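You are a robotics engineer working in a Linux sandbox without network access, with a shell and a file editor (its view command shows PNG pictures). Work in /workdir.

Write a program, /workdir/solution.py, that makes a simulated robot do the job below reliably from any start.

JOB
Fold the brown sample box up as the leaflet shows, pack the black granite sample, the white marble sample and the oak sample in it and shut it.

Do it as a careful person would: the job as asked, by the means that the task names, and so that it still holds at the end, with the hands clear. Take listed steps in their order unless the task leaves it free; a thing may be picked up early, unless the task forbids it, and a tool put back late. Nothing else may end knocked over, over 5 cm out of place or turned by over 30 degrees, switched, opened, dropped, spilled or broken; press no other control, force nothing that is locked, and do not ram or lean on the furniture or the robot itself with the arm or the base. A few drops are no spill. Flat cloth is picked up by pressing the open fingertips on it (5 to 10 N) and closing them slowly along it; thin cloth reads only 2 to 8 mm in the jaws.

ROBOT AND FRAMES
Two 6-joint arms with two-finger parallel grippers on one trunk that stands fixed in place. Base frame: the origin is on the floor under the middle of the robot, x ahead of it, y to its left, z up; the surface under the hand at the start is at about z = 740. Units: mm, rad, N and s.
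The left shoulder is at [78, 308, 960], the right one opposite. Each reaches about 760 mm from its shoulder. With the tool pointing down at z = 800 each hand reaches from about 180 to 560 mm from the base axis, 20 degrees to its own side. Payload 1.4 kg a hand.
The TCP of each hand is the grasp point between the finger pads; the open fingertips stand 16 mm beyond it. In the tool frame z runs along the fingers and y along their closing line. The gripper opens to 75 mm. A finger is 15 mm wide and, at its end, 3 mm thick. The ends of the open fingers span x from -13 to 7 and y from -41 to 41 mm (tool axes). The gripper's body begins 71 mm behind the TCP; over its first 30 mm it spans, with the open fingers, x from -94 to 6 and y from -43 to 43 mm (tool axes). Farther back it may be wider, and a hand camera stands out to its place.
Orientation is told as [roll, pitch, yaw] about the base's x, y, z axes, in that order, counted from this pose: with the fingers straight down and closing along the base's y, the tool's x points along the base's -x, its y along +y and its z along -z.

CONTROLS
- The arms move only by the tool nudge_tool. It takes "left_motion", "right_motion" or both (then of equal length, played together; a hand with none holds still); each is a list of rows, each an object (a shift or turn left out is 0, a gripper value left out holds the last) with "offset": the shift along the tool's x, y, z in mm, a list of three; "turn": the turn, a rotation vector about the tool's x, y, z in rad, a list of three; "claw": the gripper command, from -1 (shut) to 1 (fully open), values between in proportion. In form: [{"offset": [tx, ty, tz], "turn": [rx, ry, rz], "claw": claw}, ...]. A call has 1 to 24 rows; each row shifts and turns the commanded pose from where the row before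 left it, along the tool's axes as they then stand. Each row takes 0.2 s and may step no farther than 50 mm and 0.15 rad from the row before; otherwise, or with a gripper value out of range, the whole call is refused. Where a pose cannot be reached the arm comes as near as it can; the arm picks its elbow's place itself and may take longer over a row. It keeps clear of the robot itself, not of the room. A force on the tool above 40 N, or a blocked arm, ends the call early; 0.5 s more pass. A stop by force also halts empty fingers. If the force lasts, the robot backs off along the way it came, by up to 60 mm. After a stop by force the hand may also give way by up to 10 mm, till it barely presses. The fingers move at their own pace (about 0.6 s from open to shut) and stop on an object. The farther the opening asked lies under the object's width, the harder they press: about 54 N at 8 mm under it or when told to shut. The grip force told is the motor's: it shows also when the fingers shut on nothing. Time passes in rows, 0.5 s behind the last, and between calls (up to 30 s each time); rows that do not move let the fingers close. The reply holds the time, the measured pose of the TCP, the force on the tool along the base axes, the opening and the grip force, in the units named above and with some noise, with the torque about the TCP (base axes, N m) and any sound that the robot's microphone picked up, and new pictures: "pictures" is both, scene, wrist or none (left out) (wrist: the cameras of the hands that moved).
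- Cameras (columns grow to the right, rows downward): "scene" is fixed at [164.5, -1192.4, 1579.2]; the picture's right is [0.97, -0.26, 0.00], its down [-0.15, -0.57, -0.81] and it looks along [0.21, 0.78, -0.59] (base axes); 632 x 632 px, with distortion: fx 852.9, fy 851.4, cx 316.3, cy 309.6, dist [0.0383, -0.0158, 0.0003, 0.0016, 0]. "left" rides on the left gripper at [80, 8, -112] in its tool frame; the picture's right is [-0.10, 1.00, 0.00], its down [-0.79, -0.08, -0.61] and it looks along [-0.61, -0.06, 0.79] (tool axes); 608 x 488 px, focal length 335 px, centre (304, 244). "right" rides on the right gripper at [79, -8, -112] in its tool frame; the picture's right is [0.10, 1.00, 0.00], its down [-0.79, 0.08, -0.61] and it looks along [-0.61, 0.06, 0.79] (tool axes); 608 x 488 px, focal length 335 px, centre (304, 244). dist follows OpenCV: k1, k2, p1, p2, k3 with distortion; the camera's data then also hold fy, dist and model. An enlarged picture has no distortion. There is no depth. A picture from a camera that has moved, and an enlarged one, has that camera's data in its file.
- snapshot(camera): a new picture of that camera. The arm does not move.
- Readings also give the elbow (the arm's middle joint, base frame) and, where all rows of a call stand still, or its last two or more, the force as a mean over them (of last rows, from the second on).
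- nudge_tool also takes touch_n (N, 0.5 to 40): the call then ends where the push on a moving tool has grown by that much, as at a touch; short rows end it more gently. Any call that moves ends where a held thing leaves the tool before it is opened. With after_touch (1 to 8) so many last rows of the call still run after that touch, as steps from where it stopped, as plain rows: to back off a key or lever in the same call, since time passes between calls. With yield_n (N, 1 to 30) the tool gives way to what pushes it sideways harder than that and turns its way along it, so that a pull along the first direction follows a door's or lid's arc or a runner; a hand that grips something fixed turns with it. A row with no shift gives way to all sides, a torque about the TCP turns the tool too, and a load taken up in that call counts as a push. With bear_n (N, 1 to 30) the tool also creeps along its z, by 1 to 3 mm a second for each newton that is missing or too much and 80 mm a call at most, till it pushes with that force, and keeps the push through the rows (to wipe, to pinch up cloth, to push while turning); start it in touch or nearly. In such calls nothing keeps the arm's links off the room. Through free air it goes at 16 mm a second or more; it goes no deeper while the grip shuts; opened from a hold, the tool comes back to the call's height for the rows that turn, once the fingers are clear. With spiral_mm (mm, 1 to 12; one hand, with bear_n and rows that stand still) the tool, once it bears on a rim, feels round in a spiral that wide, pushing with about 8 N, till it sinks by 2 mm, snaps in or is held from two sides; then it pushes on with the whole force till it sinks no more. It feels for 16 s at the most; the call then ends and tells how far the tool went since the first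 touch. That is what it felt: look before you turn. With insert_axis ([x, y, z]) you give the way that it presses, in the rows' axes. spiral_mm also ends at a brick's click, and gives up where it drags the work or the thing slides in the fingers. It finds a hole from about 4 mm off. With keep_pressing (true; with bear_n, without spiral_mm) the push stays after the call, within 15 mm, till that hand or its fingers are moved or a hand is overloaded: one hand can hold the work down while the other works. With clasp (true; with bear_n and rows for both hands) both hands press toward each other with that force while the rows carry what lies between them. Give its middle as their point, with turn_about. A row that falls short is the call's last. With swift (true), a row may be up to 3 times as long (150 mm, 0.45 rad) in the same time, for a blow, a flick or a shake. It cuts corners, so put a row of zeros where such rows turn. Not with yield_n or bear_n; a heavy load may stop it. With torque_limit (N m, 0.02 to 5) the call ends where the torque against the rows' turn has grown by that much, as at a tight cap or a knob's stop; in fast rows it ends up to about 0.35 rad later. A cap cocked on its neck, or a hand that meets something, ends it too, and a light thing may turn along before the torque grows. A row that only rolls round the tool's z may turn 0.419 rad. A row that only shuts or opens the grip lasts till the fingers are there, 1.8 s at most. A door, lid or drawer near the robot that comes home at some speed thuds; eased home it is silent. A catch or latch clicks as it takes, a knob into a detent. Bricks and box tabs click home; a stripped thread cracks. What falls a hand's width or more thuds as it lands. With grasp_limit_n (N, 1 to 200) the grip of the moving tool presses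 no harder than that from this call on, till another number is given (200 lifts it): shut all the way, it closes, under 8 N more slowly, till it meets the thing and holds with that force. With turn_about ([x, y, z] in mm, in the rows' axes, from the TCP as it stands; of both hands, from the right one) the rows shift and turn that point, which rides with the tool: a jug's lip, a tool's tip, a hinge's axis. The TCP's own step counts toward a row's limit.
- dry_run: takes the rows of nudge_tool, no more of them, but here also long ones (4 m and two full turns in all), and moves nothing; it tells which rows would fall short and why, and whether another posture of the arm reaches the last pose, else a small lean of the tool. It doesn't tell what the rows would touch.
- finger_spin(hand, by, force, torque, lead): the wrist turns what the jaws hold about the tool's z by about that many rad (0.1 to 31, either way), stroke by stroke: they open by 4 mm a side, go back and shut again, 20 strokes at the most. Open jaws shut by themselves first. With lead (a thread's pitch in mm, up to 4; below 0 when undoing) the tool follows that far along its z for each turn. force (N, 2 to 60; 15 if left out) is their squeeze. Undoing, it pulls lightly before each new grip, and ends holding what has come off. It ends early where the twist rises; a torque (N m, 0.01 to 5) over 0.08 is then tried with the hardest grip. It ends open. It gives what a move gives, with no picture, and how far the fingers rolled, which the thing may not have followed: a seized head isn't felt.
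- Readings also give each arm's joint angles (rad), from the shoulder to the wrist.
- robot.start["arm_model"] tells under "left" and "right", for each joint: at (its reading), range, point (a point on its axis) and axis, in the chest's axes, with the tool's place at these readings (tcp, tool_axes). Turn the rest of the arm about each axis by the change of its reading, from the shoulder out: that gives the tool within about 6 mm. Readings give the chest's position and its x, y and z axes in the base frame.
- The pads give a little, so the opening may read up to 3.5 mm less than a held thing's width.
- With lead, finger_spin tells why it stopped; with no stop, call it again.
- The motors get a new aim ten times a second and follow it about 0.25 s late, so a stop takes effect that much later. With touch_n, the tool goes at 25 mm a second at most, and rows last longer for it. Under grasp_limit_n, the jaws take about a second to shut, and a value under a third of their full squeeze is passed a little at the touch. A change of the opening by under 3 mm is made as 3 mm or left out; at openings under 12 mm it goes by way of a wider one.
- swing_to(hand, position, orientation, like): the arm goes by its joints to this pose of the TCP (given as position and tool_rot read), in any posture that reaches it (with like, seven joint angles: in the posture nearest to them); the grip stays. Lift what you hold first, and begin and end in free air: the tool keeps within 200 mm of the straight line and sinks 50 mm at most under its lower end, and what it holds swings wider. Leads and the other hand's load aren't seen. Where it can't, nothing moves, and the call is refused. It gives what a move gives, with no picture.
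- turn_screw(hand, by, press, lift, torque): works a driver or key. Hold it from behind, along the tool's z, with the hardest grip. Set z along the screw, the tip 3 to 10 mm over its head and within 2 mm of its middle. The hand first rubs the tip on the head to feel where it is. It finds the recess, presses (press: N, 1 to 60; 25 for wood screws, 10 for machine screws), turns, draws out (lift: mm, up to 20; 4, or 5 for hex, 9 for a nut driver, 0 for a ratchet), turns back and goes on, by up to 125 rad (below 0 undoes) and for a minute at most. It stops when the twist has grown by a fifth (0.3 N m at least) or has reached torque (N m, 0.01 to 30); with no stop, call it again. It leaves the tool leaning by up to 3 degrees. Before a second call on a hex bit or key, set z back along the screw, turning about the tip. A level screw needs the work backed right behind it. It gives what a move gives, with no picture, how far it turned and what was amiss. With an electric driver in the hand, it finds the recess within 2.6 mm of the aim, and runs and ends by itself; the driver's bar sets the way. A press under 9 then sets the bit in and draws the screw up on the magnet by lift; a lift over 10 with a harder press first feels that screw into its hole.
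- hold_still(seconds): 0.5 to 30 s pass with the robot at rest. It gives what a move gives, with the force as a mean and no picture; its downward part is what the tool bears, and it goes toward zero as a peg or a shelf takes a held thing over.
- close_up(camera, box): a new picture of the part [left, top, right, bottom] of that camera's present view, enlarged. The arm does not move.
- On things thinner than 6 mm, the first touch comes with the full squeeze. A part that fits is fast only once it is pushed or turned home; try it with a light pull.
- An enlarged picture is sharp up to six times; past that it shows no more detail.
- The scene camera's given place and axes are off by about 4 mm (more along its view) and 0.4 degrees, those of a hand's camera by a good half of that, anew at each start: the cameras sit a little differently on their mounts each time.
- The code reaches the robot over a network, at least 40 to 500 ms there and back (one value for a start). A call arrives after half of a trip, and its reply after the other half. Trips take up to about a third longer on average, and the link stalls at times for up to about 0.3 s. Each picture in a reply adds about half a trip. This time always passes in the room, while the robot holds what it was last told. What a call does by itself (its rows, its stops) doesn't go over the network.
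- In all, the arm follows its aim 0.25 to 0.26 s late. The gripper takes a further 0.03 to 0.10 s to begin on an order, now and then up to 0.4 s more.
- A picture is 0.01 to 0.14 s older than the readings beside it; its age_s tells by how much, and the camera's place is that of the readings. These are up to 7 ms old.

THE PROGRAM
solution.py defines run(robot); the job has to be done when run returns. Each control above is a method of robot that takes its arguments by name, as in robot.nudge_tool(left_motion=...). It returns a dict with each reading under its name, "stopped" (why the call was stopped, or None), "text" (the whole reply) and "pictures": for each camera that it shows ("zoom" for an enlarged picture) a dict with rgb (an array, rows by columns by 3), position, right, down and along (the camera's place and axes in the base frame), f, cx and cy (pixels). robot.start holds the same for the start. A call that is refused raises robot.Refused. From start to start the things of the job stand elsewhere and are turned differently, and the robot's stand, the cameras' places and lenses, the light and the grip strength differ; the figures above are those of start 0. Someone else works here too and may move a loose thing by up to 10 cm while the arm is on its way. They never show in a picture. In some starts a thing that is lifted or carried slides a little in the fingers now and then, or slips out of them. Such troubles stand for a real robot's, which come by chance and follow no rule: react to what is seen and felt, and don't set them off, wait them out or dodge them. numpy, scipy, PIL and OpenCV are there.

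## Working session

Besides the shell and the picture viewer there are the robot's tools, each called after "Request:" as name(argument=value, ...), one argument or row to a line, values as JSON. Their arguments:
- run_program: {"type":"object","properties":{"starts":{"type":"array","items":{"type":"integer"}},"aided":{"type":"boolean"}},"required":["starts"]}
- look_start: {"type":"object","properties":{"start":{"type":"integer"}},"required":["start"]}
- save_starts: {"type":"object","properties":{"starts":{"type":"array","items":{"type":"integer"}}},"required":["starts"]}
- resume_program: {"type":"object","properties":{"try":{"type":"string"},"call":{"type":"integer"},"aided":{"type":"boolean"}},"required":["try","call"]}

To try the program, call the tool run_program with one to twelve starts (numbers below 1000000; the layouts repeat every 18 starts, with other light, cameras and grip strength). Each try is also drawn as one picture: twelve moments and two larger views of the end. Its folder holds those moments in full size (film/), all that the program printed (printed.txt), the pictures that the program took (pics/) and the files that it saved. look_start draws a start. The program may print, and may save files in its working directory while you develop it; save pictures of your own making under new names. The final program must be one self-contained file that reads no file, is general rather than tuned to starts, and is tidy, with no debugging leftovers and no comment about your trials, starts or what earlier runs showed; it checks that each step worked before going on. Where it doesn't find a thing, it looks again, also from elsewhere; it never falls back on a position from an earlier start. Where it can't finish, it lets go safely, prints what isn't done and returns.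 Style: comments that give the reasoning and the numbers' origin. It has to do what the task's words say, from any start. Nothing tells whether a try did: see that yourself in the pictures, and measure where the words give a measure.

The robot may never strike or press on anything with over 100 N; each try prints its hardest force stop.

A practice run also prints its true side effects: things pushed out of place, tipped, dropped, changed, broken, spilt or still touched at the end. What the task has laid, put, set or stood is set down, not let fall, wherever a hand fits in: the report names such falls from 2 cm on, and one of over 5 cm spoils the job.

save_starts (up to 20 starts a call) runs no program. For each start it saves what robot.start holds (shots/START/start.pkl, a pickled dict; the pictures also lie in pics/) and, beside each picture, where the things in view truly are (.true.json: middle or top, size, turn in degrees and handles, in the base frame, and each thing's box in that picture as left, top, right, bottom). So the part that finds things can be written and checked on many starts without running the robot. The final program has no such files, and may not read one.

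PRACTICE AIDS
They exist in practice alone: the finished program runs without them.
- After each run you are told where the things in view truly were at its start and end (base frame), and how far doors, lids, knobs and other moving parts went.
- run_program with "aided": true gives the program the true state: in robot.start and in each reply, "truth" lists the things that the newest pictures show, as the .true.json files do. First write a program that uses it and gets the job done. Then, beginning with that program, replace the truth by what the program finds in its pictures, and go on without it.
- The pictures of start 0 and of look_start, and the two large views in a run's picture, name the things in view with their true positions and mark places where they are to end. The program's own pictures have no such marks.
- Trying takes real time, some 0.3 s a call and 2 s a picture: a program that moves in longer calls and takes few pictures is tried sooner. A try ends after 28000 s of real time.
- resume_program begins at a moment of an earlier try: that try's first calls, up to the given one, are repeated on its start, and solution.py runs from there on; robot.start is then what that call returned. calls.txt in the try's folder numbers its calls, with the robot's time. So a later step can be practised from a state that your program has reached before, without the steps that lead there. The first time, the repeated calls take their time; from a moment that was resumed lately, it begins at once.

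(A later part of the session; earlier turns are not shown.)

```bash
cd /workdir && ls && wc -l src/*.py && cat mk.sh
```

```text
dev
mk.sh
pics
runs
shots
solution.py
src
src_v1
src_v2
src_v3
src_v4
src_v5
src_v6
src_v7
src_v8
start0
   77 src/a_geo.py
  185 src/b_arm.py
  173 src/c_rig.py
   79 src/d_box.py
  239 src/e_vis.py
  153 src/f_survey.py
   86 src/g_room.py
  104 src/h_track.py
   92 src/k_stance.py
   70 src/l_site.py
  373 src/m_moves.py
   48 src/n_pack.py
   73 src/w_flow.py
  154 src/x_dev.py
 1906 total
#!/bin/bash
cd /workdir; cat src/[a-w]_*.py src/x_dev.py ${1:-dev/e.py} > solution.py; python3 -c "import ast;ast.parse(open('solution.py').read())"
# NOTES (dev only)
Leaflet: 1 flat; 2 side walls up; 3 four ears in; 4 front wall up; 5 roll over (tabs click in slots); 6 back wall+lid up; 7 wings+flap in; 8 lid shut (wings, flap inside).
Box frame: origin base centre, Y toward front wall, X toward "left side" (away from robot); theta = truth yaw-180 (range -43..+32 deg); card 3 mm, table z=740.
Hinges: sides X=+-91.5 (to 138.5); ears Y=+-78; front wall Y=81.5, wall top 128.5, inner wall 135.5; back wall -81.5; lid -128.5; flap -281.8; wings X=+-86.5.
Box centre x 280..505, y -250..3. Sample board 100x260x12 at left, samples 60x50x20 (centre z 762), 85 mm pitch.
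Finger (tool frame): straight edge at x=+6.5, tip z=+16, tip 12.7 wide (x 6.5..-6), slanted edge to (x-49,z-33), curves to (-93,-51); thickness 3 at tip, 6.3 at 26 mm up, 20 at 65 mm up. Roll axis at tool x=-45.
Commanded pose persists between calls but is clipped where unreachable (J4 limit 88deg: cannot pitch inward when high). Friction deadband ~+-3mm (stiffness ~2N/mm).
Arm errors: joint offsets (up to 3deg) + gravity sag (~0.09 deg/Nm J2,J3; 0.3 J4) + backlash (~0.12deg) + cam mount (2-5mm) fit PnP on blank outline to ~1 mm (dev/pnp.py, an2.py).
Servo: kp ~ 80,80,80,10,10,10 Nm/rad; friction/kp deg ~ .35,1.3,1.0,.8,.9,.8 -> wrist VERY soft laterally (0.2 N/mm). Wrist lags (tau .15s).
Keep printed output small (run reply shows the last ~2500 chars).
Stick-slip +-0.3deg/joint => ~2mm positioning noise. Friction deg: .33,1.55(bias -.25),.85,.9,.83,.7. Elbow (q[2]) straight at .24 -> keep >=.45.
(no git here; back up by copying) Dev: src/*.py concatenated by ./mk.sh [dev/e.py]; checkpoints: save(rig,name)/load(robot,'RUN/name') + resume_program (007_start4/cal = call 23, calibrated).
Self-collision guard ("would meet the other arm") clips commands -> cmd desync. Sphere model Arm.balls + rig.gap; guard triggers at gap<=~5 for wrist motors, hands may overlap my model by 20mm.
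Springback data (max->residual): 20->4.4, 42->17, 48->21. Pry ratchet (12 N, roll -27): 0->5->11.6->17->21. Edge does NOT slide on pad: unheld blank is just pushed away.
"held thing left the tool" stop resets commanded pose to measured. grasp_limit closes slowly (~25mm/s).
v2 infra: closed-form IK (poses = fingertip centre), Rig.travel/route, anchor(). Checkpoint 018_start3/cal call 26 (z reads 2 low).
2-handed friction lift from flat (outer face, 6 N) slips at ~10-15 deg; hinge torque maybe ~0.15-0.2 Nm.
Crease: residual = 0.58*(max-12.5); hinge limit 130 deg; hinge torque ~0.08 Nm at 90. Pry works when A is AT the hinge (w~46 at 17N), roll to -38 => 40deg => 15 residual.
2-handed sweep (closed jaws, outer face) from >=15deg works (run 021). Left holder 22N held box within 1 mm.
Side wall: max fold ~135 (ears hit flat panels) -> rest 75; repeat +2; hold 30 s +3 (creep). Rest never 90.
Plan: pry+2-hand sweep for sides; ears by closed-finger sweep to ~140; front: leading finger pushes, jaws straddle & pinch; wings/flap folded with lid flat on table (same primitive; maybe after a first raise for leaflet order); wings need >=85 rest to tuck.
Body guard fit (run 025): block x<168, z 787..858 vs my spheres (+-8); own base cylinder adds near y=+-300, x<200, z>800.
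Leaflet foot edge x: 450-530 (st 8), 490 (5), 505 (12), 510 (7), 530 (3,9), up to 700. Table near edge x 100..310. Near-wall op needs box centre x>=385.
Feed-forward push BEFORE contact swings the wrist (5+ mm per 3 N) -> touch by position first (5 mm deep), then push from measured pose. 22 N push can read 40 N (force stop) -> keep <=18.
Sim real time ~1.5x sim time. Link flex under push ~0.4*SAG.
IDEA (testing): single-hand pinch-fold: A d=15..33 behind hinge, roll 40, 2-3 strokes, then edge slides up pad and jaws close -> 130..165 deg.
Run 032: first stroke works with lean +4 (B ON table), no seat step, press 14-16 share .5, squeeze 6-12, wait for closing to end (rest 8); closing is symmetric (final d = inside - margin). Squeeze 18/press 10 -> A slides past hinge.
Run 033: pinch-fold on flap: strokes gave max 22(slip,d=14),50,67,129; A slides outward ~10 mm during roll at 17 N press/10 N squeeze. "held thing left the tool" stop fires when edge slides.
Run 034: SINGLE-HAND stroke() WORKS: flap 2 strokes -> 141 (rest 78); side 3 strokes -> 135 (rest 72). Edge slides on pad when rel angle >~34 (mu~0.6). First stroke needs tilt<=10..15 (far edge x<=500). ckpt 034_start16/farside call 101.
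Run 035: flap reaches >=160 (d=36 too big: B slips past edge -> use d<=30). Ear sweep works (138-153 -> rest 75-84) but lowers side rest by ~8 and can jam if side is pushed past 90 (push far out/low). A stop seems to reset BOTH hands' commands.
```

```bash
cd /workdir && cat src/a_geo.py src/b_arm.py src/c_rig.py
```

```text
import collections
import math
import re

import cv2
import numpy as np
from scipy.ndimage import map_coordinates
from scipy.optimize import least_squares
from scipy.spatial.transform import Rotation

A = np.array
DOWN = np.diag([-1.0, 1.0, -1.0])
HANDS = ("left", "right")
EX, EY, EZ = np.eye(3)


def rv(v):
    """Rotation matrix of a rotation vector."""
    x, y, z = v
    a = math.sqrt(x * x + y * y + z * z)
    if a < 1e-12:
        return np.eye(3)
    K = A([[0, -z, y], [z, 0, -x], [-y, x, 0]]) / a
    return np.eye(3) + math.sin(a) * K + (1 - math.cos(a)) * K @ K


def logr(R):
    """Rotation vector of a rotation matrix."""
    w = A([R[2, 1] - R[1, 2], R[0, 2] - R[2, 0], R[1, 0] - R[0, 1]]) / 2
    s, c = math.sqrt(w @ w), (R[0, 0] + R[1, 1] + R[2, 2] - 1) / 2
    if c < -0.99:
        return Rotation.from_matrix(R).as_rotvec()
    return w if s < 1e-9 else w * math.atan2(s, c) / s


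def Rx(deg):
    return rv(EX * math.radians(deg))


def Ry(deg):
    return rv(EY * math.radians(deg))


def Rz(deg):
    return rv(EZ * math.radians(deg))


def from_rpy(rpy):
    return Rotation.from_euler("xyz", rpy).as_matrix() @ DOWN


def to_rpy(R):
    return Rotation.from_matrix(R @ DOWN).as_euler("xyz")


def unit(v):
    return v / (np.linalg.norm(v, axis=-1, keepdims=True) + 1e-12)


def sind(deg):
    return math.sin(math.radians(deg))


def cosd(deg):
    return math.cos(math.radians(deg))


def cross(a, b):
    return a[..., [1, 2, 0]] * b[..., [2, 0, 1]] - a[..., [2, 0, 1]] * b[..., [1, 2, 0]]


def rots(axis, deg):
    return Rotation.from_rotvec(np.radians(deg)[..., None] * axis).as_matrix()


def pose_grid(*ranges):
    return np.stack(np.meshgrid(*ranges, indexing="ij"), -1).reshape(-1, len(ranges)).astype(float)


# ---------------------------------------------------------------- one arm
JOINTS = [0, 1, 3, 4, 5, 6]  # the third reading is a dummy
# Link lengths, from robot.start["arm_model"] turned to all-zero readings.
SHOULDER_OUT, SHOULDER_Z, UPPER, FORE, FORE_BEND, WRIST = 20.0, 960.0, 264.0, 252.24, 0.2402, 74.0
ROLL_OFFSET, HAND, TIP = 44.0, 182.3, 16.0
KP = A([80, 80, 80, 10, 10, 10.0])
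STICK = np.radians([0.35, 0.5, 0.45, 0.8, 0.8, 0.75])
STICK_PER_NM = np.radians([0, 0.09, 0.09, 0.38, 0.2, 0])
DROOP = np.radians([0, -0.1, 0, 0, 0, 0])
BACKLASH = np.radians([0.14, 0.05, 0.04, 0.06, 0.10, 0.09])
SAG = np.radians([0, 0.08, 0.1, 0.25, 0.3, 0.1])
MASS = A([1.5, 1.0, 0.45, 0.4, 0.8])
LINK_RADII = A([36.0] * 5 + [46] + [40] + [35] * 5 + [45] + [38, 36, 36])
HAND_BALLS = A([[-44, 0, -181, 34], [-44, 0, -151, 30], [-44, 0, -121, 30]]
               + [[x, y, -94, 13] for x in (-84, -45, -4) for y in (-31, 0, 31)]
               + [[5, 3, -133, 10], [30, 5, -132, 8], [55, 7, -131, 8], [84, 8, -133, 18]], float)
FINGER_BALLS = A([[0, 1, -4, 4], [-4, 2, -16, 8], [-12, 3, -36, 13], [-6, 8, -64, 13], [-36, 8, -60, 14], [-62, 9, -73, 11],
                  [-84, 9, -76, 10]], float)


def dot(a, b):
    return (a * b).sum(-1)


class Arm:
    """Kinematics; poses are those of the point midway between the fingertips. All of it takes stacks of poses."""

    def __init__(self, name, start):
        self.name, self.side = name, 1 if name == "left" else -1
        self.base = A([60.0, 300.0 * self.side, SHOULDER_Z])
        self.lim = A(start["arm_model"][name]["range"])[JOINTS]
        self.lim[2, 0] = 0.45
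        cam = start["pictures"][name]
        R = from_rpy(start[name + "_tool_rot"])
        self.cam_p = R.T @ (cam["position"] - A(start[name + "_position"])) - TIP * EZ
        U, _, V = np.linalg.svd(R.T @ np.c_[cam["right"], cam["down"], cam["along"]])
        self.cam_R, self.f, self.centre = U @ V, cam["f"], A([cam["cx"], cam["cy"]])
        self.shape = cam["rgb"].shape[:2]
        self.cal, self.cast = np.zeros(21), np.zeros(2)
        self.lag = np.zeros(6)
        self.q = A(start["arm_model"][name]["at"])[JOINTS]
        self.claw = 1.0
        self.read(start)
        self.resync()

    def resync(self):
        self.cmd, self.aim, self.way, self.flex = self.q.copy(), self.q.copy(), np.zeros(6), np.zeros(6)
        self.trim = np.zeros((2, 6))
        self.synced, self.push = False, None

    def chain(self, q):
        """Tip, tool axes, and each joint's point and axis."""
        s = -self.side
        q = [q[..., i, None] for i in range(6)]
        out = np.cos(s * q[0]) * EX + np.sin(s * q[0]) * EY
        ey = np.cos(s * q[0]) * EY - np.sin(s * q[0]) * EX

        def way(a):
            return out * np.sin(a) + EZ * np.cos(a)
        pitch = q[1] + q[2] + q[3]
        P1 = self.base + SHOULDER_OUT * out
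        P2 = P1 + UPPER * way(q[1])
        P3 = P2 + FORE * way(q[1] + q[2] - FORE_BEND)
        P4 = P3 + WRIST * way(pitch)
        ex = way(pitch + math.pi / 2)
        z = s * np.cos(q[4]) * ey + np.sin(q[4]) * way(pitch)
        x = ex * np.cos(q[5]) + s * cross(z, ex) * np.sin(q[5])
        return (P4 + ROLL_OFFSET * x + HAND * z, np.stack([x, cross(z, x), z], -1),
                np.stack([self.base + 0 * out, P1, P2, P3, P4, P4], -2), np.stack([s * EZ + 0 * out, ey, ey, ey, s * ex, s * z], -2))

    def fk(self, q):
        return self.chain(q)[:2]

    def jac(self, q):
        p, R, P, W = self.chain(q)
        return np.vstack([cross(W, p - P).T, W.T])

    def weight(self, q):
        """The torques (N m) of the links' weight."""
        p, R, P, W = self.chain(q)
        com = np.concatenate([(P[..., 1:5, :] + P[..., 2:6, :]) / 2, (p + R @ [-44, 0, -116])[..., None, :]], -2)
        above = np.triu(np.ones((6, 6)))[:, 1:] * MASS * 9.81e-3
        d = above @ com - above.sum(1)[:, None] * P
        return W[..., 1] * d[..., 0] - W[..., 0] * d[..., 1]

    def bend(self, q, cal=None):
        """What the true joint angles have over the read ones: offsets, and sag under the links' weight."""
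        cal = self.cal if cal is None else cal
        return cal[:6] + SAG * self.weight(q) * (1 + cal[[12, 12, 13, 14, 14, 14]])

    def true(self, q=None, cal=None):
        """The pose that the fingertips truly have at these readings, or now."""
        q = self.q + self.lag - self.flex if q is None else q
        cal = self.cal if cal is None else cal
        p, R = self.fk(q + self.bend(q, cal))
        stand = rv(cal[18:])
        return self.base + cal[15:18] + (p - self.base) @ stand.T, stand @ R

    def camera(self, p, R, cal=None):
        cal = self.cal if cal is None else cal
        return p + R @ (self.cam_p + cal[6:9]), R @ rv(cal[9:12]) @ self.cam_R

    def ik(self, p, R):
        """Joint readings that truly give this pose, and how far (rad) they keep from their limits."""
        s, stand = -self.side, rv(self.cal[18:])
        x, z = R[..., 0] @ stand, R[..., 2] @ stand
        w = (p - self.base - self.cal[15:18]) @ stand - ROLL_OFFSET * x - HAND * z
        az = np.arctan2(w[..., 1], w[..., 0])[..., None]
        out, ey = np.cos(az) * EX + np.sin(az) * EY, np.cos(az) * EY - np.sin(az) * EX
        pitch = np.arctan2(dot(z, out), z[..., 2]) % (2 * math.pi)
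        ex = out * np.cos(pitch)[..., None] - EZ * np.sin(pitch)[..., None]
        r, h = dot(w, out) - SHOULDER_OUT - WRIST * np.sin(pitch), w[..., 2] - WRIST * np.cos(pitch)
        c = (r * r + h * h - UPPER ** 2 - FORE ** 2) / (2 * UPPER * FORE)
        elbow = np.arccos(np.clip(c, -1, 1))
        q1 = np.arctan2(r, h) - np.arctan2(FORE * np.sin(elbow), UPPER + FORE * np.cos(elbow))
        q = np.stack([s * az[..., 0], q1, elbow + FORE_BEND, pitch - q1 - elbow - FORE_BEND,
                      np.arccos(np.clip(s * dot(z, ey), -1, 1)), np.arctan2(s * dot(cross(z, ex), x), dot(ex, x))], -1)
        q = q - self.bend(q - self.cal[:6])
        return q, np.minimum(q - self.lim[:, 0], self.lim[:, 1] - q).min(-1) - np.maximum(c - 1, 0)

    def balls(self, q, width):
        """The arm as spheres (centres, radii): links, wrist motors, gripper, camera, fingers."""
        p, R, P, W = self.chain(q + self.cal[:6])
        P = [P[..., i, None, :] for i in range(6)]
        fore, t = P[3] - P[2], np.linspace(0, 1, 7)[:, None]
        knee = P[3] - 245 / FORE * (fore * math.cos(FORE_BEND) + cross(W[..., 2, None, :], fore) * math.sin(FORE_BEND))
        motor = W[..., 4, None, :] * self.side
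        finger = FINGER_BALLS + [0, width / 2, 0, 0]
        hand = np.vstack([HAND_BALLS * [1, self.side, 1, 1], finger, finger * [1, -1, 1, 1]])
        C = np.concatenate([P[1] + t[1:] * (P[2] - P[1]), knee + t * (P[3] - knee), (P[3] + P[4]) / 2 + 20 * motor,
                            P[4] + 39 * motor, P[4] + 64 * motor, hand[:, :3] @ np.swapaxes(R, -1, -2) + p[..., None, :]], -2)
        return C, np.r_[LINK_RADII, hand[:, 3]]

    def read(self, reply):
        # The pose is told more finely than the joint angles, so it refines them.
        q = A(reply[self.name + "_joint angles"])[JOINTS]
        p, R = self.fk(q)
        told = from_rpy(reply[self.name + "_tool_rot"])
        w = A([1, 1, 1, 500, 500, 500.0]) / 0.25
        e = np.r_[A(reply[self.name + "_position"]) + TIP * told[:, 2] - p, logr(told @ R.T)] * w
        J = self.jac(q) * w[:, None]
        q = q + np.linalg.solve(J.T @ J + np.eye(6) / 0.001 ** 2, J.T @ e)
        self.lag = np.clip(self.lag - (q - self.q), -BACKLASH, BACKLASH)
        self.q = q
        self.width = reply[self.name + "_grip_width"]
        self.grip = reply[self.name + "_finger_force"]
        self.force = A(reply[self.name + "_wrist_force"])

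    def tip(self):
        return self.true()[0]

    def load(self, q, push):
        """Joint torques (N m) with which the tip pushes so (N, and N mm)."""
        return np.zeros(6) if push is None else self.jac(q)[:len(push)].T @ push * 1e-3

    def pressing(self, q, force):
        """The joint command with which the tip presses down so hard at q: it is what the robot checks for collisions."""
        p, R, P, W = self.chain(q)
        return q - force * 1e-3 * cross(W, p[..., None, :] - P)[..., 2] / KP

    def command(self, q, push):
        """Joint command that brings the joints to q against their friction while the tip pushes."""
        torque = self.load(q, push)
        flex = 0.4 * SAG * torque
        self.way = np.clip(self.way + (q + flex - self.aim - self.flex) / np.radians(0.06), -1, 1)
        self.aim, self.flex = q, flex
        stick = STICK + STICK_PER_NM * np.abs(torque - self.weight(q))
        trim = (self.trim[0] * (1 - self.way) + self.trim[1] * (1 + self.way)) / 2
        cmd = q + flex + self.way * stick + trim + DROOP + torque / KP
        return np.clip(cmd, self.lim[:, 0] - [0, 0, 0.12, 0, 0, 0] + 0.01, self.lim[:, 1] - 0.01)

    def rows(self, q, claw):
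        """The rows of nudge_tool that lead from each of these joint commands to the next."""
        p, R = self.fk(q)
        p = p - TIP * R[..., 2]
        return [{"offset": ((p[k + 1] - p[k]) @ R[k]).tolist(), "turn": logr(R[k].T @ R[k + 1]).tolist(), "claw": float(claw)}
                for k in range(len(q) - 1)]

    def learn(self):
        """At rest in free air: what a joint lacks of its aim it will lack again nearby, when it goes the same way."""
        lack = np.clip(self.aim - self.q, -0.015, 0.015)
        self.trim += np.outer([1, 1], lack) * np.where(np.outer([-1, 1], self.way) > -0.5, 1, 0.3)
        self.aim = self.aim - lack


# ---------------------------------------------------------------- both arms
TABLE = 740.0


def block(centre, half, R=np.eye(3)):
    return A(centre, float), A(half, float), R


PLATE = block([-20, 0, 822], [199, 450, 42])  # what the arms stand on, as far out as dry_run keeps the hands from it


PACE = A([400, 400, 400, 300, 250, 250])


def claw_of(width):
    return width / 37.5 - 1


def other(h):
    return "left" if h == "right" else "right"


class Failed(Exception):
    pass


class Moved(Exception):
    pass


class Rig:
    def __init__(self, robot):
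        self.robot = robot
        self.arms = {h: Arm(h, robot.start) for h in HANDS}
        self.blocks = []
        self.rng = np.random.default_rng(0)
        self.box = self.firm = self.clear = None
        self.samples, self.done, self.tries = {}, set(), collections.Counter()
        self.clicked = self.rechecked = False

    def call(self, name, **kw):
        r = getattr(self.robot, name)(**kw)
        if "left_position" in r:
            for arm in self.arms.values():
                arm.read(r)
            self.clicked |= "click" in r["text"]
        return r

    def anchor(self, h):
        """Rows are relative to a commanded pose that is never told; swing_to sets it outright."""
        arm = self.arms[h]
        q = arm.q.copy()
        p, R = arm.fk(q)
        try:
            self.call("swing_to", hand=h, position=(p - TIP * R[:, 2]).tolist(), orientation=to_rpy(R).tolist(),
                      like=np.insert(q, 2, 0).tolist())
        except self.robot.Refused:
            return
        arm.resync()
        arm.cmd, arm.synced = q, True

    def play(self, tracks, rest=1, holding=False, **kw):
        """tracks: hand -> list of (joints, claw, push), one a row. Tells whether all of it was played."""
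        n = max(len(t) for t in tracks.values()) + rest
        tracks = {h: list(t) + [t[-1]] * (n - len(t)) for h, t in tracks.items()}
        cmds = {}
        for h, t in tracks.items():
            arm = self.arms[h]
            cmds[h] = A([arm.cmd] + [arm.command(q, f) for q, c, f in t])
            arm.cmd, arm.claw, arm.push = cmds[h][-1], *t[-1][1:]
        rows, step_of = {h: [] for h in tracks}, []
        for i in range(n):
            for parts in range(1, 99):
                new = {h: self.arms[h].rows(np.linspace(q[i], q[i + 1], parts + 1), tracks[h][i][1]) for h, q in cmds.items()}
                if all(np.linalg.norm(r["offset"]) < 48 and np.linalg.norm(r["turn"]) < 0.145 for rs in new.values() for r in rs):
                    break
            step_of += [i] * parts
            for h in tracks:
                rows[h] += new[h]
        size = math.ceil(len(step_of) / math.ceil(len(step_of) / 24))
        for i in range(0, len(step_of), size):
            r = self.call("nudge_tool", **{h + "_motion": rs[i:i + size] for h, rs in rows.items()}, **kw)
            if r["stopped"] or "out of reach" in r["text"]:
                pressing = {h: [(arm.aim, arm.claw, arm.push)] for h, arm in self.arms.items() if arm.push is not None}
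                for arm in self.arms.values():
                    arm.resync()
                if "left the tool" not in r["text"]:
                    raise Failed("the move was cut short")
                if holding:
                    return False
                row = re.search(r"in row (\d+)", r["text"])
                k = step_of[min(i + (int(row[1]) - 1 if row else size), len(step_of) - 1)]
                return self.play(pressing | {h: t[k:] for h, t in tracks.items()}, rest=0, **kw)
        return True

    def line(self, h, poses, step=8.0, claw=None, push=None):
        """Track that takes the fingertips in straight lines through poses [(tip, R), ...]."""
        arm = self.arms[h]
        p, R = arm.true(arm.aim)
        claw = arm.claw if claw is None else claw
        ps, Rs = [], []
        for p1, R1 in poses:
            w = logr(R1 @ R.T)
            n = max(1, math.ceil(max(np.linalg.norm(p1 - p), np.linalg.norm(w) * 200) / step - 0.01))
            ps += [p + (p1 - p) * k / n for k in range(1, n + 1)]
            Rs += [rv(w * k / n) @ R for k in range(1, n + 1)]
            p, R = A(p1, float), R1
        q = arm.ik(A(ps), A(Rs))[0]
        return [(qk, claw, push) for qk in np.clip(q, arm.lim[:, 0], arm.lim[:, 1])]

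    def go(self, h, p, R, step=8.0, claw=None, push=None, **kw):
        return self.play({h: self.line(h, [(A(p, float), R)], step, claw, push)}, **kw)

    def gap(self, h, q, width, others=None, blocks=(), fingers=True, fixed=True):
        """Least distance from the arm at q to the other arm (at others: joints and width), the plate and the blocks."""
        C, r = self.arms[h].balls(q, width)
        mate = self.arms[other(h)]
        out = np.full(C.shape[:-2], 999.0)
        for qo, wo in [(mate.aim, mate.width)] if others is None else others:
            Co, ro = mate.balls(qo, wo)
            d2 = dot(C, C)[..., None] + dot(Co, Co)[..., None, :] - 2 * C @ np.swapaxes(Co, -1, -2)
            out = np.minimum(out, (np.sqrt(np.maximum(d2, 0)) - r[:, None] - ro).min((-1, -2)) - 20)
        n = None if fingers else -2 * len(FINGER_BALLS)
        if fixed:
            shoulder = np.maximum(np.abs(C[..., 13:, :] - self.arms[h].base + 35 * EZ) - 45 * EZ, 0)
            out = np.minimum(out, (np.sqrt(dot(shoulder, shoulder)) - r[13:]).min(-1) - 75)
        for k, (centre, half, R) in enumerate([PLATE, *self.blocks, *blocks] if fixed else []):
            part = slice(6, n if k > len(self.blocks) else None)
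            d = np.maximum(np.abs((C[..., part, :] - centre) @ R) - half, 0)
            out = np.minimum(out, (np.sqrt(dot(d, d)) - r[part]).min(-1))
        return out

    def routes(self, h, goal, width, blocks=()):
        """Joint paths to goal that keep 12 mm clear, or as clear as its ends: straight, or by random via points."""
        arm = self.arms[h]
        start = arm.aim
        blocks = [block([0, 0, TABLE - 20], [2000, 2000, 45]), *blocks]
        need = min(12, self.gap(h, A([start, goal]), width, blocks=blocks).min() - 2)

        def free(a, b):
            t = np.linspace(0, 1, 24)[:, None, None]
            return self.gap(h, a + t * (b - a), width, blocks=blocks).min(0) >= need
        if free(start[None], goal[None])[0]:
            yield [goal]
        for spread in (0.2, 0.35, 0.5, 0.7):
            t = self.rng.uniform(0, 1, (60, 1))
            via = np.clip(start + t * (goal - start) + self.rng.normal(0, spread, (60, 6)), arm.lim[:, 0] + 0.1, arm.lim[:, 1] - 0.1)
            first, second = via[free(start[None], via)], via[free(via, goal[None])]
            options = [[a, goal] for a in first if (a == second).all(1).any()]
            if not options and len(second):
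                options = [[a, b, goal] for a in first[:12] for b in second[free(a[None], second)]]
            yield from sorted(options, key=lambda o: np.linalg.norm(np.diff([start] + o, axis=0) * PACE, axis=1).sum())[:3]

    def travel(self, h, goal, claw=None, blocks=(), rest=1):
        arm = self.arms[h]
        claw = arm.claw if claw is None else claw
        if not arm.synced:
            self.anchor(h)
        arm.trim *= 0.5
        for route in self.routes(h, goal, max(arm.width, (claw + 1) * 37.5), blocks):
            path = [arm.aim]
            for q in route:
                path += list(np.linspace(path[-1], q, 2 + int((np.abs(q - path[-1]) * PACE).max() / 35))[1:])
            few = A([arm.cmd] + path[:0:-math.ceil(len(path) / 24)][::-1])
            if "fall short" not in self.call("dry_run", **{h + "_motion": arm.rows(few, claw)})["text"]:
                return self.play({h: [(q, claw, None) for q in path[1:]]}, rest=rest)
        raise Failed("no free way for the %s arm" % h)

    def error(self, h):
        arm = self.arms[h]
        return arm.tip() - arm.true(arm.aim)[0]
```

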